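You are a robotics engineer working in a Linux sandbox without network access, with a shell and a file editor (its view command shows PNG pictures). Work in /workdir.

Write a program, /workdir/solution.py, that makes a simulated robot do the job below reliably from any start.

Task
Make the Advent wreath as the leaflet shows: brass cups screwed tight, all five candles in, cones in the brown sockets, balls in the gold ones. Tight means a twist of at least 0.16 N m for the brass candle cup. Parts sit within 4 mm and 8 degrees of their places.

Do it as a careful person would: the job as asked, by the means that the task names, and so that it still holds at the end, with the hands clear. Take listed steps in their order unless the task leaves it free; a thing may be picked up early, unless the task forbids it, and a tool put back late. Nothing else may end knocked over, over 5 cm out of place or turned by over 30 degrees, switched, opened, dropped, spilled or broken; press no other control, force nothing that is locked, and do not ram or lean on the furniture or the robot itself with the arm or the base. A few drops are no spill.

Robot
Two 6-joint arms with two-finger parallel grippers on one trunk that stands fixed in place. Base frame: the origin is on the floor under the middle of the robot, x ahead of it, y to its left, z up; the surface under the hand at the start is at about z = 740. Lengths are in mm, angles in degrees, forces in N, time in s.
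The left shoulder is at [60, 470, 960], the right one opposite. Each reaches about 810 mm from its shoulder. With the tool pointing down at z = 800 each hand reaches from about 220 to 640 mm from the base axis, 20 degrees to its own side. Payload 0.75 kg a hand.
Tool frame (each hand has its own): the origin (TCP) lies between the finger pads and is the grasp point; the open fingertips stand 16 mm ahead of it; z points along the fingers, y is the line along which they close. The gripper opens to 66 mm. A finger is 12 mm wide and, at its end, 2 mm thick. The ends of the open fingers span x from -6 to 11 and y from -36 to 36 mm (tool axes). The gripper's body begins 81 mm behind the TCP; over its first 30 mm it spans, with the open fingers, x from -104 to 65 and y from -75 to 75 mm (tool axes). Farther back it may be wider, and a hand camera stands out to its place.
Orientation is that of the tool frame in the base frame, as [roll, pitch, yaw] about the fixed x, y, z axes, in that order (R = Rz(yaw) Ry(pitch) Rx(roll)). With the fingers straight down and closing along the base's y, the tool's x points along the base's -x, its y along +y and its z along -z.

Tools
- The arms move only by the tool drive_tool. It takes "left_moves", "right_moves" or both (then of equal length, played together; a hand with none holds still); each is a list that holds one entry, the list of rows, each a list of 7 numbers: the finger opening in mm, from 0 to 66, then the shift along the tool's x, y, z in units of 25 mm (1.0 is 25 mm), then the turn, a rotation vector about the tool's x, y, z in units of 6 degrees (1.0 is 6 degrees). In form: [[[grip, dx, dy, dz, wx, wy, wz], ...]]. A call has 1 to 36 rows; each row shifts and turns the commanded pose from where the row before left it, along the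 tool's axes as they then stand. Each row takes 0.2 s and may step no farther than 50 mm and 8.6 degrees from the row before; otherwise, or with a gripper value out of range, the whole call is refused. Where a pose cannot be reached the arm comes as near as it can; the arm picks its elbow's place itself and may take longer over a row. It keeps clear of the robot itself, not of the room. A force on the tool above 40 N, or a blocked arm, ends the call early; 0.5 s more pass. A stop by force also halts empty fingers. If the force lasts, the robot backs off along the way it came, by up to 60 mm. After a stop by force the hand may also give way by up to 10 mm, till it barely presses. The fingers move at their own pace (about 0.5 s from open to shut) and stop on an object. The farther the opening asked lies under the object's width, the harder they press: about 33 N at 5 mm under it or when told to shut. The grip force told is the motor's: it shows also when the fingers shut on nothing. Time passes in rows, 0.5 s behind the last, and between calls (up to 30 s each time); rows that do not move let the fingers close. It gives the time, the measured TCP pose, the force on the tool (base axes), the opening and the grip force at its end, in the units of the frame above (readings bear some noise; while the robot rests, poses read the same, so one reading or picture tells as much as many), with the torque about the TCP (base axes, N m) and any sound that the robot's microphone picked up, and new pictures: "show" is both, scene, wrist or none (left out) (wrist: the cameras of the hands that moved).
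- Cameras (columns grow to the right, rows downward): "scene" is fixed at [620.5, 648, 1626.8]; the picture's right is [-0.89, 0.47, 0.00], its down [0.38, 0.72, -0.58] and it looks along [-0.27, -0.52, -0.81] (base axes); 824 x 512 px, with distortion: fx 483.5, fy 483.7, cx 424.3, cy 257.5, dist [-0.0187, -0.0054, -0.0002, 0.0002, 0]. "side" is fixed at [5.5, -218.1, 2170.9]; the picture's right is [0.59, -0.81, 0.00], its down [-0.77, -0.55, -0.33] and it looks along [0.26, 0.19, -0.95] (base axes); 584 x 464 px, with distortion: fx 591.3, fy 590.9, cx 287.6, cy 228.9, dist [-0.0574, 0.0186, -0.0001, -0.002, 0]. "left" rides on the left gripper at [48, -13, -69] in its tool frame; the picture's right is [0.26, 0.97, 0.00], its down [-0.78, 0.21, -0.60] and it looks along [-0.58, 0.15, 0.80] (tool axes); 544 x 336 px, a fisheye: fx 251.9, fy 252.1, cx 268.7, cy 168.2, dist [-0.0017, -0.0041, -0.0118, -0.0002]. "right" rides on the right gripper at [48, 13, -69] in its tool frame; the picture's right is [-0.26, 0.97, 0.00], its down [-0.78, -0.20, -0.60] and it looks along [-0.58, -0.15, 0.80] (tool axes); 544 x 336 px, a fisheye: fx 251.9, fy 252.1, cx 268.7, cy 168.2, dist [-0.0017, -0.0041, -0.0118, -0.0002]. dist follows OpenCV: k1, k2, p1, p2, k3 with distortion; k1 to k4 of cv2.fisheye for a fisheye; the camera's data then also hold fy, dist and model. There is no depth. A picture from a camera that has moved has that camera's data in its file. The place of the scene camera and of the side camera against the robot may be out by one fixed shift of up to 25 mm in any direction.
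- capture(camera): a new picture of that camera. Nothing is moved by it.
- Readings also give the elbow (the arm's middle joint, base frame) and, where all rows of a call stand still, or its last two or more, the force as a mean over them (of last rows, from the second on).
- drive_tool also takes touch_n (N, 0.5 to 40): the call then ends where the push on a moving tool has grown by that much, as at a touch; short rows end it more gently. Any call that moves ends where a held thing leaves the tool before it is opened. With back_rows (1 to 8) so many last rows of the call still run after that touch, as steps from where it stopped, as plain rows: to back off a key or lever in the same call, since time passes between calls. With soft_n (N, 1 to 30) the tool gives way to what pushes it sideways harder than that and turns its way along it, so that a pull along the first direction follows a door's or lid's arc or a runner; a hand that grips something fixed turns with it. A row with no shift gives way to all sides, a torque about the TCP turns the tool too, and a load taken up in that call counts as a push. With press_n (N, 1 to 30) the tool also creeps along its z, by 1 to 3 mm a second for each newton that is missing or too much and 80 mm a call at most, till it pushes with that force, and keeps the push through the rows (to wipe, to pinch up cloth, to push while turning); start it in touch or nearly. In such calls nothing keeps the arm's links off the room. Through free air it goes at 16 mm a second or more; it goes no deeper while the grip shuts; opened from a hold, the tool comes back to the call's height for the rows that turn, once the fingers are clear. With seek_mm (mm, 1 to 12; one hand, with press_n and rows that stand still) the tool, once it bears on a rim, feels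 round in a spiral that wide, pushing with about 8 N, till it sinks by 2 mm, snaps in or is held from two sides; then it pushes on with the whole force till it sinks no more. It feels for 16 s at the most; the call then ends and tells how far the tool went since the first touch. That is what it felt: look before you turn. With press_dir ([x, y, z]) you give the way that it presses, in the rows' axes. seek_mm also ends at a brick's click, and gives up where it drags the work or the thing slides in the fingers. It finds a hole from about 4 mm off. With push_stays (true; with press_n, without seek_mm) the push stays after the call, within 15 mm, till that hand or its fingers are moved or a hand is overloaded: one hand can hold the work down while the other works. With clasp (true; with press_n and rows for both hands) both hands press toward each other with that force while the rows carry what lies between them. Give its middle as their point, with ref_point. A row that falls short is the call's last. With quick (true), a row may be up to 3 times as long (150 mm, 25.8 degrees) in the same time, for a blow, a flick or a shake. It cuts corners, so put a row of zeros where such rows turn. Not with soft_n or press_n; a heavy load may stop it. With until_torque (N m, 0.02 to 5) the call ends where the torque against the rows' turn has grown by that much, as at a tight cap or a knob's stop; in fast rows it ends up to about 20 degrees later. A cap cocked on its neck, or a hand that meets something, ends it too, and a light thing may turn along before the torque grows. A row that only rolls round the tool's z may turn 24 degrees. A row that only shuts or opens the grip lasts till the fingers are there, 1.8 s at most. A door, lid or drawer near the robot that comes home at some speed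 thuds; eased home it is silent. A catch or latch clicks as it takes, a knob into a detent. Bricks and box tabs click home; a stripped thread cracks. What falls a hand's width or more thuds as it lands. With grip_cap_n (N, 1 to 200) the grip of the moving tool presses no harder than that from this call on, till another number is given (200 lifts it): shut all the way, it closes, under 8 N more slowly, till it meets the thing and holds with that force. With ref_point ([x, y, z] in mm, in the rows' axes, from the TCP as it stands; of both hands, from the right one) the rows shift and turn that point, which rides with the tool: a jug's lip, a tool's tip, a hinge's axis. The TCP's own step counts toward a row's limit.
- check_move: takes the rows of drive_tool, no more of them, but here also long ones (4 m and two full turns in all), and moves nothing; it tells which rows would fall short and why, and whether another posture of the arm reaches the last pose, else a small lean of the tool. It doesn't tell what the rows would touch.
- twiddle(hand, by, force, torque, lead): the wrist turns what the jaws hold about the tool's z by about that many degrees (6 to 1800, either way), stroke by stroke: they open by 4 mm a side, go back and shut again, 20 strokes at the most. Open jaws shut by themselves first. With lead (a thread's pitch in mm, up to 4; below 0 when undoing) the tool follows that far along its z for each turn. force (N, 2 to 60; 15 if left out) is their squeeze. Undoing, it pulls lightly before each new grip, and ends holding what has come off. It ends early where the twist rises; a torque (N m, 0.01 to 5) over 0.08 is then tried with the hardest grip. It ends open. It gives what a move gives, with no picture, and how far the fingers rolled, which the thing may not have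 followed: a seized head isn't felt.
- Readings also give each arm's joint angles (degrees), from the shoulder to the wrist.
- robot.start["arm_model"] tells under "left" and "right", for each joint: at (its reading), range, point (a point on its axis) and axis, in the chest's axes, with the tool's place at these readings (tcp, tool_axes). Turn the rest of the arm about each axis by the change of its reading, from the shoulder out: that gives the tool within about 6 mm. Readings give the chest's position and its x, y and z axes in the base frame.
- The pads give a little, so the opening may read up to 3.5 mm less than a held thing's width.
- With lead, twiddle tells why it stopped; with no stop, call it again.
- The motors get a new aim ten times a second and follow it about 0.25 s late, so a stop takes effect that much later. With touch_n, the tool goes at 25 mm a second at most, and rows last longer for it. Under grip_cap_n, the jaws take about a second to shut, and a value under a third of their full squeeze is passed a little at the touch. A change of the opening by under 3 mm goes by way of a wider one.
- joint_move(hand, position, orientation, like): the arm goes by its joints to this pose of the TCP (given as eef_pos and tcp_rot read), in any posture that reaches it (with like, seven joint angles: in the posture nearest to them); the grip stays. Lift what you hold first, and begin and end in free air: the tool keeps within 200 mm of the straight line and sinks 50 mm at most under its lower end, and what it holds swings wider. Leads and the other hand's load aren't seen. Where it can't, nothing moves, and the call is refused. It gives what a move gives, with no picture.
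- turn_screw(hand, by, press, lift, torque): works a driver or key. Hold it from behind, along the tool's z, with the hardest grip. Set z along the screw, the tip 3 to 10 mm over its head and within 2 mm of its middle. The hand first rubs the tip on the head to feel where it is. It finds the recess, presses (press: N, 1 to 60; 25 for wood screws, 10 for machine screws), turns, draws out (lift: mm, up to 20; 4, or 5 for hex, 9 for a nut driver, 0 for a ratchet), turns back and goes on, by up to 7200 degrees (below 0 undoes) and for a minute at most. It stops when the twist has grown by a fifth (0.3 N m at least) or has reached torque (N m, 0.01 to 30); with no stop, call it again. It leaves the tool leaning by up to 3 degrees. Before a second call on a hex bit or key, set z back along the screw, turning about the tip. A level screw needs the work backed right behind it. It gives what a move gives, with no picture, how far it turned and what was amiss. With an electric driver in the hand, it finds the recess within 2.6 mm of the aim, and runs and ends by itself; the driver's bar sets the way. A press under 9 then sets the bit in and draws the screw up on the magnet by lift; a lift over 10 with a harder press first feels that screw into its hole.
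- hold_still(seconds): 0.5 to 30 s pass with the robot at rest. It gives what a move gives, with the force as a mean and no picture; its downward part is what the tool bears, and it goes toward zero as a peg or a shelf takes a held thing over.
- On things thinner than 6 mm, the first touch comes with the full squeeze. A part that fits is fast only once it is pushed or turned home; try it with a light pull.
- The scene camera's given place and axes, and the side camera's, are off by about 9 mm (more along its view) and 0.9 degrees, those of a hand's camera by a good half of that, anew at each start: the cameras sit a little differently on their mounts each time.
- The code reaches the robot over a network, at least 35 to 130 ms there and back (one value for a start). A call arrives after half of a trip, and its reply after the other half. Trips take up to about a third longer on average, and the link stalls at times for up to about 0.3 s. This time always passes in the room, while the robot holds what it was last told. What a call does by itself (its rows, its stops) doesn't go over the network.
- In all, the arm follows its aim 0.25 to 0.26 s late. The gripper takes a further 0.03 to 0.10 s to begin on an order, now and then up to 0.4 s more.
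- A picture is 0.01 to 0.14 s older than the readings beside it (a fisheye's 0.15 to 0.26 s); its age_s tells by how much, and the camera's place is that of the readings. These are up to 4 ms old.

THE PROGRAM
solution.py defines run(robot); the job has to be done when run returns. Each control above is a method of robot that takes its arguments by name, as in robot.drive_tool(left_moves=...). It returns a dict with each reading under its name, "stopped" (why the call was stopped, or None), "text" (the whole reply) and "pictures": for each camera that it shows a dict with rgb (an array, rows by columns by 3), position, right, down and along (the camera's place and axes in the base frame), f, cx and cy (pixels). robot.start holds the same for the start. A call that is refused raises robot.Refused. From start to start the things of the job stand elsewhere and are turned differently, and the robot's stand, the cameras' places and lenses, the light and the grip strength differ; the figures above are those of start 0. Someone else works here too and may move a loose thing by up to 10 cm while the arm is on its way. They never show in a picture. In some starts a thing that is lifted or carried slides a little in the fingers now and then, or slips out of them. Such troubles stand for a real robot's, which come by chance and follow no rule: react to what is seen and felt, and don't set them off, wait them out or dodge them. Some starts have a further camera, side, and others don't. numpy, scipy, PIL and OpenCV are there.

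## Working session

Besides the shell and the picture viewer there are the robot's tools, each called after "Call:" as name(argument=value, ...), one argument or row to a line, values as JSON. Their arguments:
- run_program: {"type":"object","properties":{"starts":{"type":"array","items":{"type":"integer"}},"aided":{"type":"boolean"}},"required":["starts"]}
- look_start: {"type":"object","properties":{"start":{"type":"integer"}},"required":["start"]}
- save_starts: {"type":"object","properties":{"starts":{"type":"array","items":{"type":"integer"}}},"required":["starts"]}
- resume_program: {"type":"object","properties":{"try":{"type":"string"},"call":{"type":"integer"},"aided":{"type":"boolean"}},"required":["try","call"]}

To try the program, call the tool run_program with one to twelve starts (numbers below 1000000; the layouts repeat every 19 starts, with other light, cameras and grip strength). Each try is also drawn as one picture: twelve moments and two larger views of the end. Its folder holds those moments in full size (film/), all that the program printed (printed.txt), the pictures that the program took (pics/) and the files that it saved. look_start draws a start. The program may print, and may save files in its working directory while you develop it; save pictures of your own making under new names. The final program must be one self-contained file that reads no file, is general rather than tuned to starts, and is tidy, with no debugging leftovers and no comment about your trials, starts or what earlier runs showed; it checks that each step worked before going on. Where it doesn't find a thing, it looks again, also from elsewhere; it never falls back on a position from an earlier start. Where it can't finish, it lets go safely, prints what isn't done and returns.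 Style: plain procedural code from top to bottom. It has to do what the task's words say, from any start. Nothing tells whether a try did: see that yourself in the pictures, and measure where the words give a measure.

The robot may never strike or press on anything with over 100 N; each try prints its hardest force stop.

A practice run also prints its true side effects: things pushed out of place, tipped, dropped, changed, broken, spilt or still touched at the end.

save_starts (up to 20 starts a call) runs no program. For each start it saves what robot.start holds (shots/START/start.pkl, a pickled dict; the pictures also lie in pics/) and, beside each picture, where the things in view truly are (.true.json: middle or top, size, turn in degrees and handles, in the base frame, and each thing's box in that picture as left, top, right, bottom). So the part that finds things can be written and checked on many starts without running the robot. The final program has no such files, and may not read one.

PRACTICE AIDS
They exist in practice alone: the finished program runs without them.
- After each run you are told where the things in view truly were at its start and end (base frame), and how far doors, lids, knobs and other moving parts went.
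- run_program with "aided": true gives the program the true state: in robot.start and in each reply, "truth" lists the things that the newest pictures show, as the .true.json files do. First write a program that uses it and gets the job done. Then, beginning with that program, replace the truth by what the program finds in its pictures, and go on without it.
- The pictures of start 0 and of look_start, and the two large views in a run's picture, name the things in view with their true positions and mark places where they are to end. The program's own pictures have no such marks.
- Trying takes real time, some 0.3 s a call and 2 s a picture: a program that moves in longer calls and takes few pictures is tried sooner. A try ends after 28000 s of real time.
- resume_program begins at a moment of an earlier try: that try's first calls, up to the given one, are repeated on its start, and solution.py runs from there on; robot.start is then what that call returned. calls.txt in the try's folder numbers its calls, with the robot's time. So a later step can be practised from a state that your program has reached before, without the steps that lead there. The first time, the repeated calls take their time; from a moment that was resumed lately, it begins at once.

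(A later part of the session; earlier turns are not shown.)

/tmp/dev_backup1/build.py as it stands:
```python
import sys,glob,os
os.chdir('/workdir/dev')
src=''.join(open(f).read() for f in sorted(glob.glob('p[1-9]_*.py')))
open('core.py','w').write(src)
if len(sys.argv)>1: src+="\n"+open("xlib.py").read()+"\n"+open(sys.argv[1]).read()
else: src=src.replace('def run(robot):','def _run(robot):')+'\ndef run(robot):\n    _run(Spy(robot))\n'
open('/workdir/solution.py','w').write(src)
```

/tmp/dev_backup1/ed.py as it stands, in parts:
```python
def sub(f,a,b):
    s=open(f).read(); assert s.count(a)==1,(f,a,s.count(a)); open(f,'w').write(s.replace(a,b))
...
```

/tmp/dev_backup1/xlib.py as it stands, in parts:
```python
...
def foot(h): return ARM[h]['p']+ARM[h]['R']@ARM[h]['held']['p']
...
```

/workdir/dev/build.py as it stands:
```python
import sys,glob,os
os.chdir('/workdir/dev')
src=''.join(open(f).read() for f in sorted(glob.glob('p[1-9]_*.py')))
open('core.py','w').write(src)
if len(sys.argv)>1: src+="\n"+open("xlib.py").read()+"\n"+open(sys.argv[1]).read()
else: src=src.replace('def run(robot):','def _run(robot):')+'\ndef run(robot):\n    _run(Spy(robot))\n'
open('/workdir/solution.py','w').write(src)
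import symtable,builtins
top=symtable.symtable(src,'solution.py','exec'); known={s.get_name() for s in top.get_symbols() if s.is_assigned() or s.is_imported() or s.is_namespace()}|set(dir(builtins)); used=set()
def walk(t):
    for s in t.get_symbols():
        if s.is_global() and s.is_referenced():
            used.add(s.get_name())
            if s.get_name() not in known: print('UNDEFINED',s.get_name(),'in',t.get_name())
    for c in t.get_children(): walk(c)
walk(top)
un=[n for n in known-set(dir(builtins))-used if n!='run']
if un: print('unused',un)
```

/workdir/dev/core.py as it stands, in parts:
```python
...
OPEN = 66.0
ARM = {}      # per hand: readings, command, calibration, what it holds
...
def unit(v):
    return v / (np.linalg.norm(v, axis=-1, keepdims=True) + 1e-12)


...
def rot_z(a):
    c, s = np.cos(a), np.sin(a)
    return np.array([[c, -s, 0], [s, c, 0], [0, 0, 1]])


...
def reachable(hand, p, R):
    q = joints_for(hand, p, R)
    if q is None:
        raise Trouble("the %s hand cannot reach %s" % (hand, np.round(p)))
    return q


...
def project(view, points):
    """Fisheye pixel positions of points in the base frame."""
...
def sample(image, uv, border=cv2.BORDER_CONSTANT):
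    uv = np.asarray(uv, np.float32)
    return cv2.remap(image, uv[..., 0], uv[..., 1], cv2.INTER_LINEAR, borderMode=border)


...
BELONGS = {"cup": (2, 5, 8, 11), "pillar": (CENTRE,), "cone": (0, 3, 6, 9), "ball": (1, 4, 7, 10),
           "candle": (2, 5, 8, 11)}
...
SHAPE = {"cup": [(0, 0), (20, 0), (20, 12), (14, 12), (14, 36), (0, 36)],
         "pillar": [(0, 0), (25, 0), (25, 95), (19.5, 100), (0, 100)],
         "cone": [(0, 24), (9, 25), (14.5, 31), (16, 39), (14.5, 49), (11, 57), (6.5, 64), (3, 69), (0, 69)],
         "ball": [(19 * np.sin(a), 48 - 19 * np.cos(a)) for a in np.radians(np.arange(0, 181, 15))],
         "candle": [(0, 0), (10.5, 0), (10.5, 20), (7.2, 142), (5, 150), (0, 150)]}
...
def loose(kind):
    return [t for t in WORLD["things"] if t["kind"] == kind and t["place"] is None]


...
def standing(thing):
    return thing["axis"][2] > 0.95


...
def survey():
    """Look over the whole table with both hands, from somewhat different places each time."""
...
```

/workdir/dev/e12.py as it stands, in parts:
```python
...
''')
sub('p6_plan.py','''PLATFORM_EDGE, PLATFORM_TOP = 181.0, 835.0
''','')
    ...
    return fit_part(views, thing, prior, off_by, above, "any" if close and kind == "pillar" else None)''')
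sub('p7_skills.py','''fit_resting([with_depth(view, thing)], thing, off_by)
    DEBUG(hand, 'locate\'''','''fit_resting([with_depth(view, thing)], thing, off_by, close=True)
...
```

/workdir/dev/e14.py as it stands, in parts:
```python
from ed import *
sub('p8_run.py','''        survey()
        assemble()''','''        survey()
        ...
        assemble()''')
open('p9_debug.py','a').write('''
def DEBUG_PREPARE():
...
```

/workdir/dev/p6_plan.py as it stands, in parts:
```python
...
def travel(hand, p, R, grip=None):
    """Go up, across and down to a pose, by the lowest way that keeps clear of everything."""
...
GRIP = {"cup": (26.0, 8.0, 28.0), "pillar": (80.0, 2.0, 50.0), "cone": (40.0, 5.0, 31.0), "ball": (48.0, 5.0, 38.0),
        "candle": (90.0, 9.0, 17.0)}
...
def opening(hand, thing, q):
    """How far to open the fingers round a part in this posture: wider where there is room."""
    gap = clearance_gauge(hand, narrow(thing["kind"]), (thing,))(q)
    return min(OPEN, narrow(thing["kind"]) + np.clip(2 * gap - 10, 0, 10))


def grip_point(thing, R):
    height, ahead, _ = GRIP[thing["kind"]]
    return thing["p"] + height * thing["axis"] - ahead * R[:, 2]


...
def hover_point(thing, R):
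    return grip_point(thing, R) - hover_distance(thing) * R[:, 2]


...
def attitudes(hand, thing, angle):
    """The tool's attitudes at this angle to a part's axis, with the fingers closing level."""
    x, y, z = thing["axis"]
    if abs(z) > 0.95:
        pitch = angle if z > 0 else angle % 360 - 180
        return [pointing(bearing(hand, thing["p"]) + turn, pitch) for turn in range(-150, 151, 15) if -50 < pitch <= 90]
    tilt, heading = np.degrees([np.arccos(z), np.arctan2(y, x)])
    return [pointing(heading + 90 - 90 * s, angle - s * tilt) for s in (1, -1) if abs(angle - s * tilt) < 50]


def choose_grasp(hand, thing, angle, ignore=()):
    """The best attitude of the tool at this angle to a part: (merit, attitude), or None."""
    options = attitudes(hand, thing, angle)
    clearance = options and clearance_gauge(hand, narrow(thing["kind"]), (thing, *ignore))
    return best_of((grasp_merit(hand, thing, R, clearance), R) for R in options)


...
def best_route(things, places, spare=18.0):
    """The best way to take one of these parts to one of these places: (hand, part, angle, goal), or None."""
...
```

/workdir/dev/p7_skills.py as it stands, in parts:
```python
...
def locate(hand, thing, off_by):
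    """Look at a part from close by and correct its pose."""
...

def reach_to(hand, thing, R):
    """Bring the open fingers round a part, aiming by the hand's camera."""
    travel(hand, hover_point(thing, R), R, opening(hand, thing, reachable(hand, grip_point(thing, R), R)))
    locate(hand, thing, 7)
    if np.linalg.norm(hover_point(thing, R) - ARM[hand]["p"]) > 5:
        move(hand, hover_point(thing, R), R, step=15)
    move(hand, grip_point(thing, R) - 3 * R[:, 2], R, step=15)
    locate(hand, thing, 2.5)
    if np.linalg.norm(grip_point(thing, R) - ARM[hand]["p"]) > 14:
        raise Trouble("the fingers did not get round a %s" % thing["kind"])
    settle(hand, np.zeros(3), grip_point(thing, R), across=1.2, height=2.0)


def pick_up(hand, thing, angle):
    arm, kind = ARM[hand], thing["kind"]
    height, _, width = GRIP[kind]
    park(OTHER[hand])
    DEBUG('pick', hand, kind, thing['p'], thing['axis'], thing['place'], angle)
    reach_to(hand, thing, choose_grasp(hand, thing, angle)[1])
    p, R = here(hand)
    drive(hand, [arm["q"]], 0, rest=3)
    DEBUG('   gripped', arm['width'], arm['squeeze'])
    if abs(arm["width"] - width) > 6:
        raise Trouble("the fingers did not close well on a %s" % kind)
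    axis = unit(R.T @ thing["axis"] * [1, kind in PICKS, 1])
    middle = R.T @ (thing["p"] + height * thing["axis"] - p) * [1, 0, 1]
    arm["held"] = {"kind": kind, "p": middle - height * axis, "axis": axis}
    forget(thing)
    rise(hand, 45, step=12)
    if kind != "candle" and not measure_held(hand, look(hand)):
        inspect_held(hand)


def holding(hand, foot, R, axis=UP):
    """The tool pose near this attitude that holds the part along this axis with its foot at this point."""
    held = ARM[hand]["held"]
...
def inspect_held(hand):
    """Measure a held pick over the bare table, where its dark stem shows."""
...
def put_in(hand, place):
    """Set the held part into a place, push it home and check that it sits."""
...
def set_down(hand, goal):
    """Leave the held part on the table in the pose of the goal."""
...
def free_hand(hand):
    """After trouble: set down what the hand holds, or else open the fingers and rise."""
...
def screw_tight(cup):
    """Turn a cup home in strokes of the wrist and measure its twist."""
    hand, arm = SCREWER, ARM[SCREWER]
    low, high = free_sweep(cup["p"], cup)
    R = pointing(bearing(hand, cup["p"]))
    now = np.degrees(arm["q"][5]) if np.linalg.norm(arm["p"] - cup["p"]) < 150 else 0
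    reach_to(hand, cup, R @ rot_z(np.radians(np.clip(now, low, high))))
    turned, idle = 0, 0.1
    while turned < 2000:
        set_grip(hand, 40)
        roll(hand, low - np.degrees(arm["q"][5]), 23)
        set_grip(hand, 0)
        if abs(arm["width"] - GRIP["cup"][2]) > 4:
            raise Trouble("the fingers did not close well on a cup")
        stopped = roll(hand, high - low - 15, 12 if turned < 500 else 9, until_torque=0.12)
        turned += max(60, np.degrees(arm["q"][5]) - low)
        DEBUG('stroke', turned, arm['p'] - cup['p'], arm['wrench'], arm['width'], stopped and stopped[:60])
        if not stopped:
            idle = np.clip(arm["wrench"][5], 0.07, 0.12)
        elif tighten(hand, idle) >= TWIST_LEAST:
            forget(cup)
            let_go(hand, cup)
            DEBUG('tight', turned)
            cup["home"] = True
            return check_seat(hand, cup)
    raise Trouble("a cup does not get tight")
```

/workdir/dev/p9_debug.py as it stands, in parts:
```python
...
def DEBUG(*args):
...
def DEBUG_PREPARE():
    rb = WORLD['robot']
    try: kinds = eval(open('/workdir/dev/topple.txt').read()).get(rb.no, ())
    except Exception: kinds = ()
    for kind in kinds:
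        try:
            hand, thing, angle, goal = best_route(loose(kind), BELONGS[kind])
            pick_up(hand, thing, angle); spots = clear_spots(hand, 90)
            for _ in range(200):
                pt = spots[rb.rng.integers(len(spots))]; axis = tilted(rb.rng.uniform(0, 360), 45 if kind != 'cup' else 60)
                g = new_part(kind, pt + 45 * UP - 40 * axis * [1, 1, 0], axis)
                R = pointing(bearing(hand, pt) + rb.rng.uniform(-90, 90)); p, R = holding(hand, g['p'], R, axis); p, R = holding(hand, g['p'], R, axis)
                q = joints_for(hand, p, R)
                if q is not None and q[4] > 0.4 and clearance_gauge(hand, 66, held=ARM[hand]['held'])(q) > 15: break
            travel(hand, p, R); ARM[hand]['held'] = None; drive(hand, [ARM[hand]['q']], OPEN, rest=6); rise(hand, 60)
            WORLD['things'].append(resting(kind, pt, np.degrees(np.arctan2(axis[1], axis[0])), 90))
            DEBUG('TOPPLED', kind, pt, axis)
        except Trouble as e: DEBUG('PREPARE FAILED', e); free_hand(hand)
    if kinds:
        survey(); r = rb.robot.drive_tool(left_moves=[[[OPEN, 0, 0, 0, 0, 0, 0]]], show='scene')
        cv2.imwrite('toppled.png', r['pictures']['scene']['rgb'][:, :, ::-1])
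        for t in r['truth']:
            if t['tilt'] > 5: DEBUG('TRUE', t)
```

View /workdir/v/m1.png

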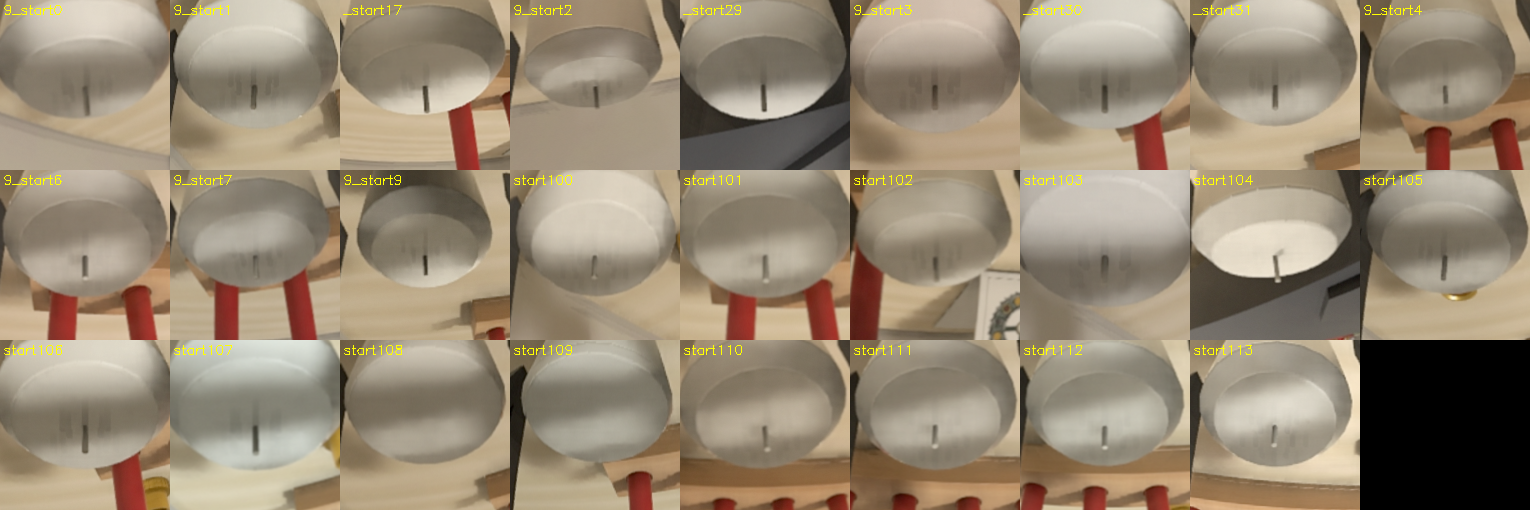

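```bash
cd /workdir/dev; cat > e15.py <<'E'
from ed import *
sub('p6_plan.py','''def grip_point(thing, R):
    height, ahead, _ = GRIP[thing["kind"]]
    return thing["p"] + height * thing["axis"] - ahead * R[:, 2]
''','''def grip_height(thing):
    """Where along its axis a part is gripped; a pillar that stands on its head is taken near its foot."""
    return 20.0 if thing["kind"] == "pillar" and thing["axis"][2] < -0.95 else GRIP[thing["kind"]][0]


def grip_point(thing, R):
    return thing["p"] + grip_height(thing) * thing["axis"] - GRIP[thing["kind"]][1] * R[:, 2]
''')
sub('p6_plan.py','if -50 < pitch <= 90]','if -50 < pitch < 100]')
sub('p7_skills.py','''def reach_to(hand, thing, R):
    """Bring the open fingers round a part, aiming by the hand's camera."""
    travel(hand, hover_point(thing, R), R, opening(hand, thing, reachable(hand, grip_point(thing, R), R)))
    locate(hand, thing, 7)
    if np''','''def lacks_wick(view, pillar):
    """Whether this picture shows the upper end of a standing pillar, and no wick on it."""
    top = pillar["p"] + SHAPE["pillar"][-1][1] * pillar["axis"]
    if not standing(pillar) or unit(view["c"] - top)[2] < 0.6:
        return False
    X, Y = np.meshgrid(*[np.arange(-12, 12.1, 0.5)] * 2)
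    light = np.log(sample(view["image"], project(view, top + np.stack([X, Y, 0 * X], -1))).mean(2) + 12)
    thin_and_dark = cv2.morphologyEx(cv2.GaussianBlur(light, (0, 0), 0.8), cv2.MORPH_BLACKHAT, np.ones((7, 7), np.uint8))
    DEBUG('   wick', thin_and_dark[8:-8, 8:-8].max())
    return thin_and_dark[8:-8, 8:-8].max() < 0.07


def hover_over(hand, thing, R):
    """Bring the open fingers near a part and see just where it is."""
    travel(hand, hover_point(thing, R), R, opening(hand, thing, reachable(hand, grip_point(thing, R), R)))
    locate(hand, thing, 7)


def close_in(hand, thing, R):
    """Bring the open fingers round a part, aiming by the hand's camera."""
    if np''')
sub('p7_skills.py','''def pick_up(hand, thing, angle):
    arm, kind = ARM[hand], thing["kind"]
    height, _, width = GRIP[kind]
''','''def pick_up(hand, thing, angle):
    """Grip and lift a part; returns False if it proves to stand on its head, which needs another plan."""
    arm, kind = ARM[hand], thing["kind"]
    height, width = grip_height(thing), GRIP[kind][2]
''')
sub('p7_skills.py','''    reach_to(hand, thing, choose_grasp(hand, thing, angle)[1])
''','''    R = choose_grasp(hand, thing, angle)[1]
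    hover_over(hand, thing, R)
    if kind == "pillar" and lacks_wick(arm["view"], thing):
        thing.update(p=thing["p"] + SHAPE[kind][-1][1] * thing["axis"], axis=-thing["axis"], place=None)
        return False
    close_in(hand, thing, R)
''')
sub('p7_skills.py','''        inspect_held(hand)


def holding(''','''        inspect_held(hand)
    return True


def holding(''')
sub('p7_skills.py','''    reach_to(hand, cup, R @ rot_z(np.radians(np.clip(now, low, high))))
''','''    R = R @ rot_z(np.radians(np.clip(now, low, high)))
    hover_over(hand, cup, R)
    close_in(hand, cup, R)
''')
sub('p8_run.py','''    pick_up(hand, thing, angle)
    set_down(hand, goal) if goal["place"] is None else put_in(hand, goal["place"])
''','''    if not pick_up(hand, thing, angle):
        return
    if goal["place"] is None:
        set_down(hand, goal)
    else:
        put_in(hand, goal["place"])
''')
sub('p9_debug.py','''        survey(); r = rb.robot.drive_tool(left_moves=[[[OPEN, 0, 0, 0, 0, 0, 0]]], show='scene')
''','''        survey(); r = rb.robot.drive_tool(left_moves=[[[OPEN, 0, 0, 0, 0, 0, 0]]], show='scene')
''')
sub('p9_debug.py',"hand, thing, angle, goal = best_route(loose(kind), BELONGS[kind])","hand, thing, angle, goal = best_route([t for t in loose(kind) if standing(t)], BELONGS[kind])")
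sub('p9_debug.py',"except Trouble as e: DEBUG('PREPARE FAILED', e); free_hand(hand)","except (Trouble, TypeError) as e: DEBUG('PREPARE FAILED', e); free_hand(hand)")
E
python3 e15.py; python3 build.py; echo "{}" > steps.txt; echo "{s:('pillar','candle','cone','ball','cup') if s<118 else ('pillar','candle') for s in range(114,130)}" > topple.txt
```

```text
unused ['SOUNDS', 'slices', '_time']
```

Call:
run_program(
  starts=[114,115,116,117,118,119,120,121],
  aided=true,
)

```text
start 114: the simulator could not run this start; take another

start 115: the simulator could not run this start; take another

start 116: the simulator could not run this start; take another

start 117: the simulator could not run this start; take another

start 118: the simulator could not run this start; take another

start 119: the simulator could not run this start; take another

start 120: the simulator could not run this start; take another

start 121: the simulator could not run this start; take another
```

```bash
df -h /workdir /tmp | cat; du -sh /workdir/runs; ls /workdir/runs | tail -10; free -m; cd /workdir && python3 -c "import solution; print('imports fine')"; ls -la /workdir/runs/022* 2>/dev/null | head -20
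```

```text
Filesystem      Size  Used Avail Use% Mounted on
/dev/vda        252G  8.5G   73G  11% /
/dev/vda        252G  8.5G   73G  11% /
7.0G	/workdir/runs
021_start112
021_start113
022_start114
022_start115
022_start116
022_start117
022_start118
022_start119
022_start120
022_start121
               total        used        free      shared  buff/cache   available
Mem:            3987         385        3058          13         807        3601
Swap:              0           0           0
imports fine
/workdir/runs/022_start114:
total 380
drwxr-xr-x  5 agent agent   4096 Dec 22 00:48 .
drwxr-xr-x 91 agent agent   4096 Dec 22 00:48 ..
drwxr-xr-x  2 agent agent  12288 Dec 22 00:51 .link
drwxr-xr-x  2 agent agent   4096 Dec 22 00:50 dbg
-rw-r--r--  1 agent agent  13472 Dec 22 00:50 debug.txt
drwxr-xr-x  2 agent agent   4096 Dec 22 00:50 pics
-rw-r--r--  1 agent agent      0 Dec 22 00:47 printed.txt
-rw-r--r--  1 agent agent 225261 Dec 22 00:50 raw.pkl
-rw-r--r--  1 agent agent  11560 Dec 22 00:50 replies.txt
-rw-r--r--  1 agent agent 104319 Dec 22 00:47 solution.py

/workdir/runs/022_start115:
total 320
drwxr-xr-x  5 agent agent   4096 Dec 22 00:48 .
drwxr-xr-x 91 agent agent   4096 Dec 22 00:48 ..
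drwxr-xr-x  2 agent agent   4096 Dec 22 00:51 .link
drwxr-xr-x  2 agent agent   4096 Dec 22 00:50 dbg
-rw-r--r--  1 agent agent  11113 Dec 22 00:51 debug.txt
```

```bash
cd /workdir/runs; for d in 022*; do echo $d $(tail -1 $d/replies.txt | cut -c1-60) "|" $(stat -c %y $d/replies.txt | cut -c12-19) $(cat $d/printed.txt | tail -2); done; ps aux | grep -c "[s]olution"
```

```text
022_start114 c128 t181.9 drive_tool right {'right_moves': 3} pos[363.7, - | 00:50:58
022_start115 c103 t133.9 drive_tool right {'right_moves': 4} pos[248.3, - | 00:50:21
022_start116 c115 t162.6 drive_tool right {'right_moves': 2} pos[663.2, - | 00:50:59
022_start117 c103 t129.6 drive_tool right {'right_moves': 4} pos[246.7, - | 00:50:13
022_start118 c119 t175.3 drive_tool right {'right_moves': 2} pos[510.5, - | 00:51:05
022_start119 c103 t128.5 drive_tool right {'right_moves': 4} pos[245.1, - | 00:50:14
022_start120 c103 t127.0 drive_tool right {'right_moves': 4} pos[244.8, - | 00:50:19
022_start121 c128 t175.1 drive_tool right {'right_moves': 4} pos[602.9, - | 00:51:01
0
```

```bash
cd /workdir/dev; echo "{s:('pillar','candle','cone','ball','cup') if s<137 else ('pillar','candle') for s in range(133,152)}" > topple.txt; rm -rf ../runs/00[2-9]*/pics ../runs/01[0-8]*/pics ../runs/022*; du -sh ../runs
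```

```text
4.7G	../runs
```

Call:
run_program(
  starts=[133,134,135,136,137,138,139,140],
  aided=true,
)

```text
start 133: the program ran to its end; ended at 2900 s after 1934 calls; force stops 0; side effects: none; picture: runs/023_start133/film.png
truly, at the start (base frame, mm): fir wreath ring middle [392.0, 12.0, 759.0], turned -179.0 degrees; red candle middle [483.0, -238.0, 821.0], turned -89.0 degrees; pine cone pick middle [226.0, 222.0, 775.0], turned 143.0 degrees; gold ball pick middle [571.0, 417.0, 774.0], turned 174.0 degrees; red candle middle [484.0, -294.0, 821.0], turned -89.0 degrees; pine cone pick middle [267.0, 460.0, 775.0], turned 140.0 degrees; gold ball pick middle [470.0, 220.0, 773.0], turned 137.0 degrees; red candle middle [485.0, -350.0, 821.0], turned -89.0 degrees; pine cone pick middle [430.0, 461.0, 775.0], turned 76.0 degrees; gold ball pick middle [491.0, 511.0, 774.0], turned 16.0 degrees; red candle middle [485.0, -406.0, 821.0], turned -89.0 degrees; pine cone pick middle [351.0, 249.0, 775.0], turned -166.0 degrees; gold ball pick middle [586.0, 323.0, 774.0], turned 10.0 degrees; white pillar candle middle [379.0, -416.0, 790.0], turned 177.0 degrees; brass candle cup middle [407.0, -284.0, 758.0], turned 174.0 degrees; brass candle cup middle [213.0, -312.0, 758.0], turned 160.0 degrees
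truly, at the end (base frame, mm): fir wreath ring middle [392.0, 15.0, 759.0], turned 177.0 degrees; red candle middle [472.0, -76.0, 850.0], turned -75.0 degrees; pine cone pick middle [353.0, -101.0, 795.0], turned -118.0 degrees; gold ball pick middle [417.0, -102.0, 793.0], turned 105.0 degrees; red candle middle [310.0, 106.0, 850.0], turned -76.0 degrees; pine cone pick middle [506.0, -21.0, 795.0], turned -159.0 degrees; gold ball pick middle [273.0, -10.0, 794.0], turned -59.0 degrees; red candle middle [483.0, 96.0, 850.0], turned -52.0 degrees; pine cone pick middle [277.0, 53.0, 795.0], turned -164.0 degrees; gold ball pick middle [512.0, 41.0, 794.0], turned 27.0 degrees; red candle middle [262.0, -222.0, 749.0], turned 171.0 degrees; pine cone pick middle [430.0, 129.0, 795.0], turned 160.0 degrees; gold ball pick middle [769.0, 331.0, 754.0], turned -168.0 degrees; white pillar candle middle [391.0, 15.0, 801.0], turned 105.0 degrees; brass candle cup middle [301.0, -66.0, 780.0], turned 85.0 degrees; brass candle cup middle [311.0, 106.0, 780.0], turned 73.0 degrees
Trouble: the stem of the held cone does not show
Trouble: the stem of the held ball does not show
Trouble: no loose ball is within reach
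Trouble: no loose ball is within reach
Trouble: no loose ball is within reach
Trouble: no loose ball is within reach
Trouble: no loose ball is within reach
Trouble: no loose ball is within reach
Trouble: no loose candle is within reach
Trouble: no loose candle is within reach
Trouble: no loose candle is within reach
Trouble: no loose candle is within reach
Trouble: no loose candle is within reach
Trouble: no loose candle is within reach
Trouble: no loose candle is within reach
Not done: balls in the gold sockets (1 missing)
Not done: red candles in the cups (1 missing)

start 134: the program ran to its end; ended at 3105 s after 2054 calls; force stops 0; side effects: none; picture: runs/023_start134/film.png
truly, at the start (base frame, mm): fir wreath ring middle [373.0, -17.0, 759.0], turned -90.0 degrees; red candle middle [514.0, -253.0, 821.0], turned -86.0 degrees; pine cone pick middle [456.0, 272.0, 775.0], turned -110.0 degrees; gold ball pick middle [258.0, 209.0, 774.0], turned -5.0 degrees; red candle middle [517.0, -309.0, 821.0], turned -86.0 degrees; pine cone pick middle [572.0, 394.0, 775.0], turned -78.0 degrees; gold ball pick middle [362.0, 184.0, 773.0], turned 106.0 degrees; red candle middle [521.0, -365.0, 821.0], turned -86.0 degrees; pine cone pick middle [587.0, 319.0, 775.0], turned -31.0 degrees; gold ball pick middle [234.0, 465.0, 774.0], turned 49.0 degrees; red candle middle [524.0, -421.0, 821.0], turned -86.0 degrees; pine cone pick middle [356.0, 427.0, 775.0], turned 16.0 degrees; gold ball pick middle [483.0, 196.0, 774.0], turned -138.0 degrees; white pillar candle middle [389.0, -481.0, 790.0], turned -91.0 degrees; brass candle cup middle [239.0, -235.0, 758.0], turned -5.0 degrees; brass candle cup middle [344.0, -350.0, 758.0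], turned -170.0 degrees
truly, at the end (base frame, mm): fir wreath ring middle [379.0, -15.0, 759.0], turned -87.0 degrees; red candle middle [469.0, -97.0, 850.0], turned -70.0 degrees; pine cone pick middle [405.0, 106.0, 795.0], turned 109.0 degrees; gold ball pick middle [495.0, 22.0, 793.0], turned 76.0 degrees; red candle middle [288.0, 67.0, 850.0], turned -70.0 degrees; pine cone pick middle [497.0, -38.0, 795.0], turned -163.0 degrees; gold ball pick middle [418.0, -131.0, 794.0], turned 126.0 degrees; red candle middle [461.0, 76.0, 850.0], turned -48.0 degrees; pine cone pick middle [557.0, 337.0, 756.0], turned 89.0 degrees; gold ball pick middle [264.0, -53.0, 793.0], turned -154.0 degrees; red candle middle [402.0, -211.0, 749.0], turned -55.0 degrees; pine cone pick middle [352.0, -132.0, 795.0], turned -131.0 degrees; gold ball pick middle [340.0, 100.0, 793.0], turned -61.0 degrees; white pillar candle middle [379.0, -15.0, 801.0], turned -63.0 degrees; brass candle cup middle [289.0, 67.0, 780.0], turned -88.0 degrees; brass candle cup middle [470.0, -96.0, 780.0], turned -124.0 degrees
Trouble: no loose pillar is within reach
Trouble: the stem of the held cone does not show
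Trouble: a cone is not where it was thought to be
Trouble: a cone is not where it was thought to be
Trouble: a cone is not where it was thought to be
Trouble: a cone is not where it was thought to be
Trouble: a cone is not where it was thought to be
Trouble: the cone cannot be brought to a place
Trouble: the stem of the held ball does not show
Trouble: no loose candle is within reach
Trouble: no loose candle is within reach
Trouble: no loose candle is within reach
Trouble: no loose candle is within reach
Trouble: no loose candle is within reach
Trouble: no loose candle is within reach
Trouble: no loose candle is within reach
Not done: cones in the brown sockets (1 missing)
Not done: red candles in the cups (1 missing)

start 135: the program ran to its end; ended at 2182 s after 1534 calls; force stops 0; side effects: red candle on the floor; ball pick is still touched; picture: runs/023_start135/film.png
truly, at the start (base frame, mm): fir wreath ring middle [426.0, -64.0, 759.0], turned -91.0 degrees; red candle middle [503.0, -277.0, 821.0], turned -85.0 degrees; pine cone pick middle [404.0, 160.0, 775.0], turned -141.0 degrees; gold ball pick middle [427.0, 407.0, 774.0], turned -91.0 degrees; red candle middle [508.0, -333.0, 821.0], turned -85.0 degrees; pine cone pick middle [536.0, 272.0, 775.0], turned -176.0 degrees; gold ball pick middle [571.0, 153.0, 773.0], turned 131.0 degrees; red candle middle [513.0, -389.0, 821.0], turned -85.0 degrees; pine cone pick middle [593.0, 298.0, 775.0], turned 10.0 degrees; gold ball pick middle [304.0, 212.0, 773.0], turned -105.0 degrees; red candle middle [518.0, -445.0, 821.0], turned -85.0 degrees; pine cone pick middle [506.0, 349.0, 775.0], turned 179.0 degrees; gold ball pick middle [491.0, 162.0, 774.0], turned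 -74.0 degrees; white pillar candle middle [667.0, -452.0, 790.0], turned -30.0 degrees; brass candle cup middle [342.0, -311.0, 758.0], turned -165.0 degrees; brass candle cup middle [356.0, -524.0, 758.0], turned 45.0 degrees
truly, at the end (base frame, mm): fir wreath ring middle [435.0, -57.0, 759.0], turned -80.0 degrees; red candle middle [503.0, -277.0, 821.0], turned -85.0 degrees; pine cone pick middle [425.0, -178.0, 795.0], turned 130.0 degrees; gold ball pick middle [488.0, -167.0, 794.0], turned 91.0 degrees; red candle middle [508.0, -333.0, 821.0], turned -85.0 degrees; pine cone pick middle [313.0, -47.0, 795.0], turned -82.0 degrees; gold ball pick middle [324.0, -109.0, 793.0], turned -177.0 degrees; red candle middle [513.0, -389.0, 821.0], turned -85.0 degrees; pine cone pick middle [449.0, 43.0, 780.0], turned -127.0 degrees; gold ball pick middle [545.0, -5.0, 793.0], turned -176.0 degrees; red candle middle [536.0, 113.0, 9.0], turned -92.0 degrees; pine cone pick middle [557.0, -67.0, 795.0], turned 171.0 degrees; gold ball pick middle [250.0, 144.0, 1184.0], turned 171.0 degrees; white pillar candle middle [435.0, -57.0, 801.0], turned 56.0 degrees; brass candle cup middle [535.0, -127.0, 780.0], turned -130.0 degrees; brass candle cup middle [365.0, -157.0, 780.0], turned 111.0 degrees
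Trouble: the cone does not sit right
Trouble: no loose cone is within reach
Trouble: no loose cone is within reach
Trouble: no loose cone is within reach
Trouble: no loose cone is within reach
Trouble: no loose cone is within reach
Trouble: no loose cone is within reach
Trouble: a ball is not where it was thought to be
Trouble: there is no room on the table
Trouble: there is no room on the table
Trouble: there is no room on the table
Trouble: there is no room on the table
Trouble: there is no room on the table
Trouble: there is no room on the table
Trouble: there is no room on the table
Trouble: there is no room on the table
Trouble: there is no room on the table
Not done: cones in the brown sockets (1 missing)
Not done: balls in the gold sockets (1 missing)
Not done: red candles in the cups (4 missing)

start 136: the program ran to its end; ended at 1432 s after 1039 calls; force stops 0; side effects: cone pick is still touched; picture: runs/023_start136/film.png
truly, at the start (base frame, mm): fir wreath ring middle [426.0, -67.0, 759.0], turned -91.0 degrees; red candle middle [522.0, -272.0, 821.0], turned -88.0 degrees; pine cone pick middle [655.0, 313.0, 775.0], turned -60.0 degrees; gold ball pick middle [568.0, 160.0, 774.0], turned -44.0 degrees; red candle middle [524.0, -328.0, 821.0], turned -88.0 degrees; pine cone pick middle [464.0, 143.0, 775.0], turned 12.0 degrees; gold ball pick middle [293.0, 160.0, 773.0], turned -133.0 degrees; red candle middle [525.0, -384.0, 821.0], turned -88.0 degrees; pine cone pick middle [295.0, 450.0, 775.0], turned -17.0 degrees; gold ball pick middle [682.0, 238.0, 774.0], turned 5.0 degrees; red candle middle [527.0, -440.0, 821.0], turned -88.0 degrees; pine cone pick middle [578.0, 302.0, 775.0], turned -41.0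 degrees; gold ball pick middle [275.0, 385.0, 774.0], turned 180.0 degrees; white pillar candle middle [610.0, -386.0, 790.0], turned 49.0 degrees; brass candle cup middle [347.0, -437.0, 758.0], turned -7.0 degrees; brass candle cup middle [417.0, -362.0, 758.0], turned -137.0 degrees
truly, at the end (base frame, mm): fir wreath ring middle [433.0, -48.0, 759.0], turned -81.0 degrees; red candle middle [522.0, -272.0, 821.0], turned -88.0 degrees; pine cone pick middle [429.0, 433.0, 1258.0], turned -126.0 degrees; gold ball pick middle [563.0, 541.0, 754.0], turned -162.0 degrees; red candle middle [523.0, -328.0, 821.0], turned -88.0 degrees; pine cone pick middle [554.0, -62.0, 795.0], turned 36.0 degrees; gold ball pick middle [293.0, 160.0, 773.0], turned -133.0 degrees; red candle middle [525.0, -384.0, 821.0], turned -88.0 degrees; pine cone pick middle [295.0, 450.0, 775.0], turned -17.0 degrees; gold ball pick middle [682.0, 238.0, 774.0], turned 5.0 degrees; red candle middle [317.0, -256.0, 749.0], turned -107.0 degrees; pine cone pick middle [422.0, -171.0, 795.0], turned -41.0 degrees; gold ball pick middle [275.0, 385.0, 774.0], turned 180.0 degrees; white pillar candle middle [433.0, -47.0, 801.0], turned 170.0 degrees; brass candle cup middle [361.0, -147.0, 780.0], turned 66.0 degrees; brass candle cup middle [334.0, 24.0, 780.0], turned -180.0 degrees
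Trouble: the fingers did not close well on a cup
Trouble: the fingers did not close well on a cup
Trouble: the cone cannot be brought to a place
Trouble: there is no room on the table
Trouble: there is no room on the table
Trouble: there is no room on the table
Trouble: there is no room on the table
Trouble: there is no room on the table
Trouble: there is no room on the table
Trouble: there is no room on the table
Trouble: there is no room on the table
Trouble: there is no room on the table
Not done: cones in the brown sockets (2 missing)
Not done: balls in the gold sockets (4 missing)
Not done: red candles in the cups (4 missing)

start 137: the program ran to its end; ended at 1738 s after 1267 calls; force stops 1, the hardest at 40 N; side effects: none; picture: runs/023_start137/film.png
truly, at the start (base frame, mm): fir wreath ring middle [409.0, -50.0, 759.0], turned -88.0 degrees; red candle middle [516.0, -271.0, 821.0], turned -89.0 degrees; pine cone pick middle [628.0, 382.0, 775.0], turned -143.0 degrees; gold ball pick middle [346.0, 409.0, 774.0], turned -84.0 degrees; red candle middle [517.0, -327.0, 821.0], turned -89.0 degrees; pine cone pick middle [321.0, 180.0, 775.0], turned -87.0 degrees; gold ball pick middle [592.0, 208.0, 773.0], turned -127.0 degrees; red candle middle [518.0, -383.0, 821.0], turned -89.0 degrees; pine cone pick middle [229.0, 353.0, 775.0], turned 110.0 degrees; gold ball pick middle [650.0, 303.0, 774.0], turned -72.0 degrees; red candle middle [519.0, -439.0, 821.0], turned -89.0 degrees; pine cone pick middle [510.0, 167.0, 775.0], turned 1.0 degrees; gold ball pick middle [505.0, 240.0, 779.0], turned -90.0 degrees; white pillar candle middle [397.0, -422.0, 790.0], turned -47.0 degrees; brass candle cup middle [276.0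, -478.0, 758.0], turned -30.0 degrees; brass candle cup middle [613.0, -323.0, 758.0], turned 150.0 degrees
truly, at the end (base frame, mm): fir wreath ring middle [411.0, -44.0, 759.0], turned -83.0 degrees; red candle middle [315.0, 31.0, 850.0], turned -51.0 degrees; pine cone pick middle [532.0, -62.0, 795.0], turned 165.0 degrees; gold ball pick middle [367.0, 68.0, 794.0], turned 160.0 degrees; red candle middle [507.0, -120.0, 850.0], turned -99.0 degrees; pine cone pick middle [395.0, -166.0, 795.0], turned -53.0 degrees; gold ball pick middle [455.0, -157.0, 794.0], turned -142.0 degrees; red candle middle [487.0, 52.0, 850.0], turned -53.0 degrees; pine cone pick middle [429.0, 77.0, 795.0], turned -159.0 degrees; gold ball pick middle [526.0, 0.0, 794.0], turned -131.0 degrees; red candle middle [336.0, -140.0, 850.0], turned -65.0 degrees; pine cone pick middle [291.0, -27.0, 795.0], turned -15.0 degrees; gold ball pick middle [298.0, -88.0, 793.0], turned -160.0 degrees; white pillar candle middle [411.0, -44.0, 801.0], turned 114.0 degrees; brass candle cup middle [487.0, 52.0, 780.0], turned 54.0 degrees; brass candle cup middle [507.0, -120.0, 780.0], turned 154.0 degrees
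Trouble: a cup is not where it was thought to be

start 138: the program ran to its end; ended at 2147 s after 1511 calls; force stops 0; side effects: red candle on the floor; picture: runs/023_start138/film.png
truly, at the start (base frame, mm): fir wreath ring middle [408.0, -99.0, 759.0], turned -93.0 degrees; red candle middle [523.0, -326.0, 821.0], turned -90.0 degrees; pine cone pick middle [522.0, 344.0, 775.0], turned -93.0 degrees; gold ball pick middle [453.0, 329.0, 774.0], turned -2.0 degrees; red candle middle [524.0, -382.0, 821.0], turned -90.0 degrees; pine cone pick middle [380.0, 110.0, 775.0], turned -4.0 degrees; gold ball pick middle [317.0, 132.0, 753.0], turned 64.0 degrees; red candle middle [524.0, -438.0, 821.0], turned -90.0 degrees; pine cone pick middle [339.0, 391.0, 775.0], turned 122.0 degrees; gold ball pick middle [602.0, 151.0, 774.0], turned 135.0 degrees; red candle middle [524.0, -494.0, 821.0], turned -90.0 degrees; pine cone pick middle [328.0, 330.0, 775.0], turned 87.0 degrees; gold ball pick middle [612.0, 260.0, 774.0], turned 6.0 degrees; white pillar candle middle [288.0, -610.0, 790.0], turned 62.0 degrees; brass candle cup middle [314.0, -317.0, 758.0], turned 107.0 degrees; brass candle cup middle [398.0, -604.0, 758.0], turned -92.0 degrees
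truly, at the end (base frame, mm): fir wreath ring middle [414.0, -97.0, 759.0], turned -76.0 degrees; red candle middle [310.0, -34.0, 850.0], turned -48.0 degrees; pine cone pick middle [536.0, -100.0, 795.0], turned 171.0 degrees; gold ball pick middle [357.0, 9.0, 794.0], turned -101.0 degrees; red candle middle [518.0, -161.0, 850.0], turned -112.0 degrees; pine cone pick middle [410.0, -220.0, 795.0], turned -84.0 degrees; gold ball pick middle [473.0, -207.0, 793.0], turned -174.0 degrees; red candle middle [478.0, 7.0, 850.0], turned -71.0 degrees; pine cone pick middle [418.0, 25.0, 795.0], turned -4.0 degrees; gold ball pick middle [522.0, -38.0, 794.0], turned 43.0 degrees; red candle middle [96.0, -446.0, 9.0], turned 107.0 degrees; pine cone pick middle [292.0, -94.0, 795.0], turned -42.0 degrees; gold ball pick middle [307.0, -156.0, 793.0], turned -87.0 degrees; white pillar candle middle [414.0, -97.0, 801.0], turned 34.0 degrees; brass candle cup middle [478.0, 7.0, 780.0], turned 151.0 degrees; brass candle cup middle [310.0, -34.0, 780.0], turned 13.0 degrees
Trouble: a candle is not where it was thought to be
Trouble: no loose candle is within reach
Trouble: no loose candle is within reach
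Trouble: no loose candle is within reach
Trouble: no loose candle is within reach
Trouble: no loose candle is within reach
Trouble: no loose candle is within reach
Not done: red candles in the cups (1 missing)

start 139: the program ran to its end; ended at 1670 s after 1209 calls; force stops 0; side effects: none; picture: runs/023_start139/film.png
truly, at the start (base frame, mm): fir wreath ring middle [352.0, -9.0, 759.0], turned -89.0 degrees; red candle middle [492.0, -261.0, 821.0], turned -98.0 degrees; pine cone pick middle [257.0, 513.0, 775.0], turned -157.0 degrees; gold ball pick middle [477.0, 511.0, 774.0], turned 92.0 degrees; red candle middle [484.0, -316.0, 821.0], turned -98.0 degrees; pine cone pick middle [344.0, 485.0, 775.0], turned 147.0 degrees; gold ball pick middle [292.0, 230.0, 773.0], turned -171.0 degrees; red candle middle [476.0, -372.0, 821.0], turned -98.0 degrees; pine cone pick middle [444.0, 186.0, 775.0], turned -91.0 degrees; gold ball pick middle [383.0, 194.0, 774.0], turned 31.0 degrees; red candle middle [469.0, -427.0, 821.0], turned -98.0 degrees; pine cone pick middle [597.0, 417.0, 775.0], turned 33.0 degrees; gold ball pick middle [481.0, 288.0, 774.0], turned -8.0 degrees; white pillar candle middle [366.0, -406.0, 790.0], turned -65.0 degrees; brass candle cup middle [393.0, -275.0, 758.0], turned -172.0 degrees; brass candle cup middle [216.0, -405.0, 758.0], turned -160.0 degrees
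truly, at the end (base frame, mm): fir wreath ring middle [356.0, -6.0, 759.0], turned -86.0 degrees; red candle middle [448.0, -86.0, 850.0], turned -79.0 degrees; pine cone pick middle [379.0, 115.0, 795.0], turned -156.0 degrees; gold ball pick middle [240.0, -47.0, 793.0], turned 33.0 degrees; red candle middle [263.0, 73.0, 850.0], turned -63.0 degrees; pine cone pick middle [238.0, 16.0, 795.0], turned 106.0 degrees; gold ball pick middle [317.0, 107.0, 794.0], turned -150.0 degrees; red candle middle [435.0, 85.0, 850.0], turned -54.0 degrees; pine cone pick middle [476.0, -27.0, 795.0], turned 0.0 degrees; gold ball pick middle [473.0, 34.0, 793.0], turned 70.0 degrees; red candle middle [276.0, -99.0, 850.0], turned 169.0 degrees; pine cone pick middle [333.0, -127.0, 795.0], turned 32.0 degrees; gold ball pick middle [395.0, -122.0, 793.0], turned 22.0 degrees; white pillar candle middle [356.0, -6.0, 801.0], turned 49.0 degrees; brass candle cup middle [448.0, -86.0, 780.0], turned -148.0 degrees; brass candle cup middle [435.0, 86.0, 780.0], turned -152.0 degrees

start 140: the program ran to its end; ended at 2010 s after 1475 calls; force stops 0; side effects: none; picture: runs/023_start140/film.png
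truly, at the start (base frame, mm): fir wreath ring middle [431.0, -3.0, 759.0], turned -93.0 degrees; red candle middle [577.0, -236.0, 821.0], turned -80.0 degrees; pine cone pick middle [344.0, 218.0, 775.0], turned 85.0 degrees; gold ball pick middle [400.0, 216.0, 774.0], turned 5.0 degrees; red candle middle [586.0, -291.0, 821.0], turned -80.0 degrees; pine cone pick middle [600.0, 302.0, 775.0], turned 155.0 degrees; gold ball pick middle [483.0, 451.0, 773.0], turned -145.0 degrees; red candle middle [595.0, -347.0, 821.0], turned -80.0 degrees; pine cone pick middle [294.0, 485.0, 775.0], turned -134.0 degrees; gold ball pick middle [407.0, 484.0, 774.0], turned 47.0 degrees; red candle middle [605.0, -402.0, 821.0], turned -80.0 degrees; pine cone pick middle [595.0, 229.0, 775.0], turned 84.0 degrees; gold ball pick middle [478.0, 221.0, 774.0], turned 94.0 degrees; white pillar candle middle [486.0, -379.0, 790.0], turned -51.0 degrees; brass candle cup middle [291.0, -236.0, 758.0], turned 42.0 degrees; brass candle cup middle [347.0, -419.0, 758.0], turned 145.0 degrees
truly, at the end (base frame, mm): fir wreath ring middle [410.0, 19.0, 759.0], turned -96.0 degrees; red candle middle [314.0, -58.0, 850.0], turned -48.0 degrees; pine cone pick middle [454.0, 132.0, 795.0], turned 40.0 degrees; gold ball pick middle [530.0, 38.0, 793.0], turned -60.0 degrees; red candle middle [486.0, -76.0, 850.0], turned -104.0 degrees; pine cone pick middle [366.0, -93.0, 795.0], turned 110.0 degrees; gold ball pick middle [290.0, 0.0, 794.0], turned 96.0 degrees; red candle middle [332.0, 114.0, 850.0], turned -44.0 degrees; pine cone pick middle [295.0, 63.0, 795.0], turned 118.0 degrees; gold ball pick middle [390.0, 138.0, 794.0], turned -89.0 degrees; red candle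 middle [504.0, 96.0, 850.0], turned -51.0 degrees; pine cone pick middle [524.0, -22.0, 795.0], turned -11.0 degrees; gold ball pick middle [429.0, -102.0, 793.0], turned -7.0 degrees; white pillar candle middle [239.0, -99.0, 765.0], turned -10.0 degrees; brass candle cup middle [504.0, 96.0, 780.0], turned 136.0 degrees; brass candle cup middle [333.0, 114.0, 780.0], turned 43.0 degrees
Trouble: no loose pillar is within reach
Trouble: no loose pillar is within reach
Trouble: no loose pillar is within reach
Trouble: no loose pillar is within reach
Trouble: no loose pillar is within reach
Trouble: no loose pillar is within reach
Trouble: no loose pillar is within reach
Not done: pillar candle in the dish (1 missing)
```

```bash
cd /workdir/dev; cat > lg2 <<'E'
#!/bin/bash
# lg2 RUN from to pattern width
f=/workdir/runs/$1/debug.txt
awk -F'[c ]' -v a=$2 -v b=$3 '$2>=a && $2<=b' $f | grep -E "${4:-TOPP|PREP|TRUE| pick |locate|set down|TROUB|placed|try |gripped|held}" | sed -E "s/np.float64//g; s/ +/ /g; s/\[ /[/g; s/ sp\[[^]]*\]//; s/\('fir wr[^)]*\),? ?//; s/'size.*'yaw'/yaw/; s/'foot_top_z.*//; s/^(c[0-9]+) t[0-9]+/\1/" | cut -c1-${5:-190}
E
chmod +x lg2; for s in 133 134 135 136; do echo == $s; ./lg2 023_start$s 0 9999 "TRUE|TROUB|pick (left|right) (cone|ball) .*\[ ?-?0?\.[0-9]+ +-?[01]?\.[0-9]* +-?0\.[0-9]+ ?\]" | uniq -s 6 | head -24; done; grep -h "stopped" ../runs/023_start137/replies.txt | grep -v -i torque | cut -c1-300
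```

```text
== 133
c221 TRUE {'name': 'gold ball pick', 'centre': [529.0, 210.0, 754.0], yaw: -34.0, 'tilt': 70, 
c221 TRUE {'name': 'pine cone pick', 'centre': [283.0, 194.0, 760.0], yaw: -70.0, 'tilt': 111, 
c221 TRUE {'name': 'red candle', 'centre': [224.0, -219.0, 755.0], yaw: 165.0, 'tilt': 87, 
c221 TRUE {'name': 'pine cone pick', 'centre': [409.0, 217.0, 756.0], yaw: -48.0, 'tilt': 86, 
c221 TRUE {'name': 'gold ball pick', 'centre': [769.0, 331.0, 754.0], yaw: -168.0, 'tilt': 70, 
c221 TRUE {'name': 'white pillar candle', 'centre': [336.0, -400.0, 765.0], yaw: 26.0, 'tilt': 90, 
c753 pick left cone [384.33 194.21 741.14] [0.66 0.67 0.34] None 60
c770 TROUBLE the stem of the held cone does not show
c828 pick left cone [316.37 509.12 740.94] [0.94 0.02 0.34] None 60
c861 pick left cone [251.49 181.42 768.57] [0.88 0.37 -0.31] None -110
c885 pick left cone [340.27 534.18 743.02] [0.47 -0.81 0.34] None 40
c1023 pick left ball [504.17 232.56 741.33] [0.66 -0.67 0.34] None 75
c1043 TROUBLE the stem of the held ball does not show
c1101 pick left ball [525.97 336.78 742.47] [0.92 -0.2 0.34] None 60
c1156 TROUBLE no loose ball is within reach
c1563 TROUBLE no loose candle is within reach
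== 134
c220 TRUE {'name': 'pine cone pick', 'centre': [636.0, 531.0, 756.0], yaw: 155.0, 'tilt': 86, 
c220 TRUE {'name': 'red candle', 'centre': [402.0, -211.0, 749.0], yaw: -55.0, 'tilt': 91, 
c220 TRUE {'name': 'gold ball pick', 'centre': [362.0, 603.0, 753.0], yaw: 17.0, 'tilt': 71, 
c220 TRUE {'name': 'white pillar candle', 'centre': [370.0, -490.0, 765.0], yaw: -161.0, 'tilt': 90, 
c609 TROUBLE no loose pillar is within reach
c833 pick left cone [637.23 502.19 741.18] [-0.08 0.94 0.33] None 50
c852 TROUBLE the stem of the held cone does not show
c935 pick left cone [560.53 400. 743.02] [0.94 0. 0.34] None 60
c938 TROUBLE a cone is not where it was thought to be
c986 pick left cone [575.93 406.06 762.63] [0.97 -0.13 -0.2 ] None 110
c1010 pick left cone [540.27 425.82 743.02] [0.47 0.81 0.34] None 40
c1013 TROUBLE a cone is not where it was thought to be
c1061 pick left cone [547.45 436.05 771.14] [0.51 0.78 -0.36] None -110
c1083 pick left cone [540.27 305.82 743.02] [0.47 0.81 0.34] None 40
c1087 TROUBLE a cone is not where it was thought to be
c1135 pick left cone [579.67 313.63 740.8 ] [-0.28 0.89 0.35] None 40
c1138 TROUBLE a cone is not where it was thought to be
c1187 pick left cone [574.53 313.77 741.69] [-0.2 0.92 0.35] None 40
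c1190 TROUBLE a cone is not where it was thought to be
c1239 pick left cone [565.31 311.67 741.02] [0.09 0.94 0.34] None 40
c1254 TROUBLE the cone cannot be brought to a place
c1349 pick left ball [314.5 624.15 739.39] [0.93 -0.12 0.36] None 40
c1366 TROUBLE the stem of the held ball does not show
c1493 pick left ball [518.92 181.83 727.23] [-0.72 0.36 0.59] None -60
== 135
c219 TRUE {'name': 'gold ball pick', 'centre': [259.0, 514.0, 754.0], yaw: 27.0, 'tilt': 70, 
c219 TRUE {'name': 'pine cone pick', 'centre': [639.0, 457.0, 756.0], yaw: 77.0, 'tilt': 86, 
c219 TRUE {'name': 'red candle', 'centre': [284.0, 28.0, 766.0], yaw: -131.0, 'tilt': 78, 
c882 pick left cone [660.9 463.71 745.48] [-0.94 0.07 0.32] None -75
c902 pick left cone [519.73 534.18 743.02] [-0.47 -0.81 0.34] None 50
c942 TROUBLE the cone does not sit right
c990 TROUBLE no loose cone is within reach
c1036 TROUBLE no loose cone is within reach
c1269 TROUBLE a ball is not where it was thought to be
c1431 pick left ball [268.9 486.16 741.79] [-0.51 0.79 0.33] None -110
c1452 pick left ball [337.45 479.06 742.58] [0.47 -0.81 0.34] None 40
c1489 pick left ball [537. 144.1 740.74] [0.76 -0.55 0.34] None 90
c1509 TROUBLE there is no room on the table
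== 136
c218 TRUE {'name': 'pine cone pick', 'centre': [562.0, 415.0, 760.0], yaw: -40.0, 'tilt': 111, 
c218 TRUE {'name': 'gold ball pick', 'centre': [563.0, 541.0, 754.0], yaw: -162.0, 'tilt': 70, 
c218 TRUE {'name': 'red candle', 'centre': [317.0, -256.0, 749.0], yaw: -107.0, 'tilt': 91, 
c328 TROUBLE the fingers did not close well on a cup
c996 pick left cone [568.58 379.37 742.85] [-0.04 0.94 0.34] None 40
c1011 TROUBLE the cone cannot be brought to a place
c1014 TROUBLE there is no room on the table
c1179 t1622.7 drive_tool right {'right_moves': 4} pos[255.2, -440.5, 757.4] F[0.2, 1.2, 2.9] T[0.0, -0.16, 0.06] g15.9/33.3 stopped in row 2 (right hand): the force on the tool passed its limit at 40 N (the readings are from after the stop); the commanded pose is now the measured one ['stops so far:
```

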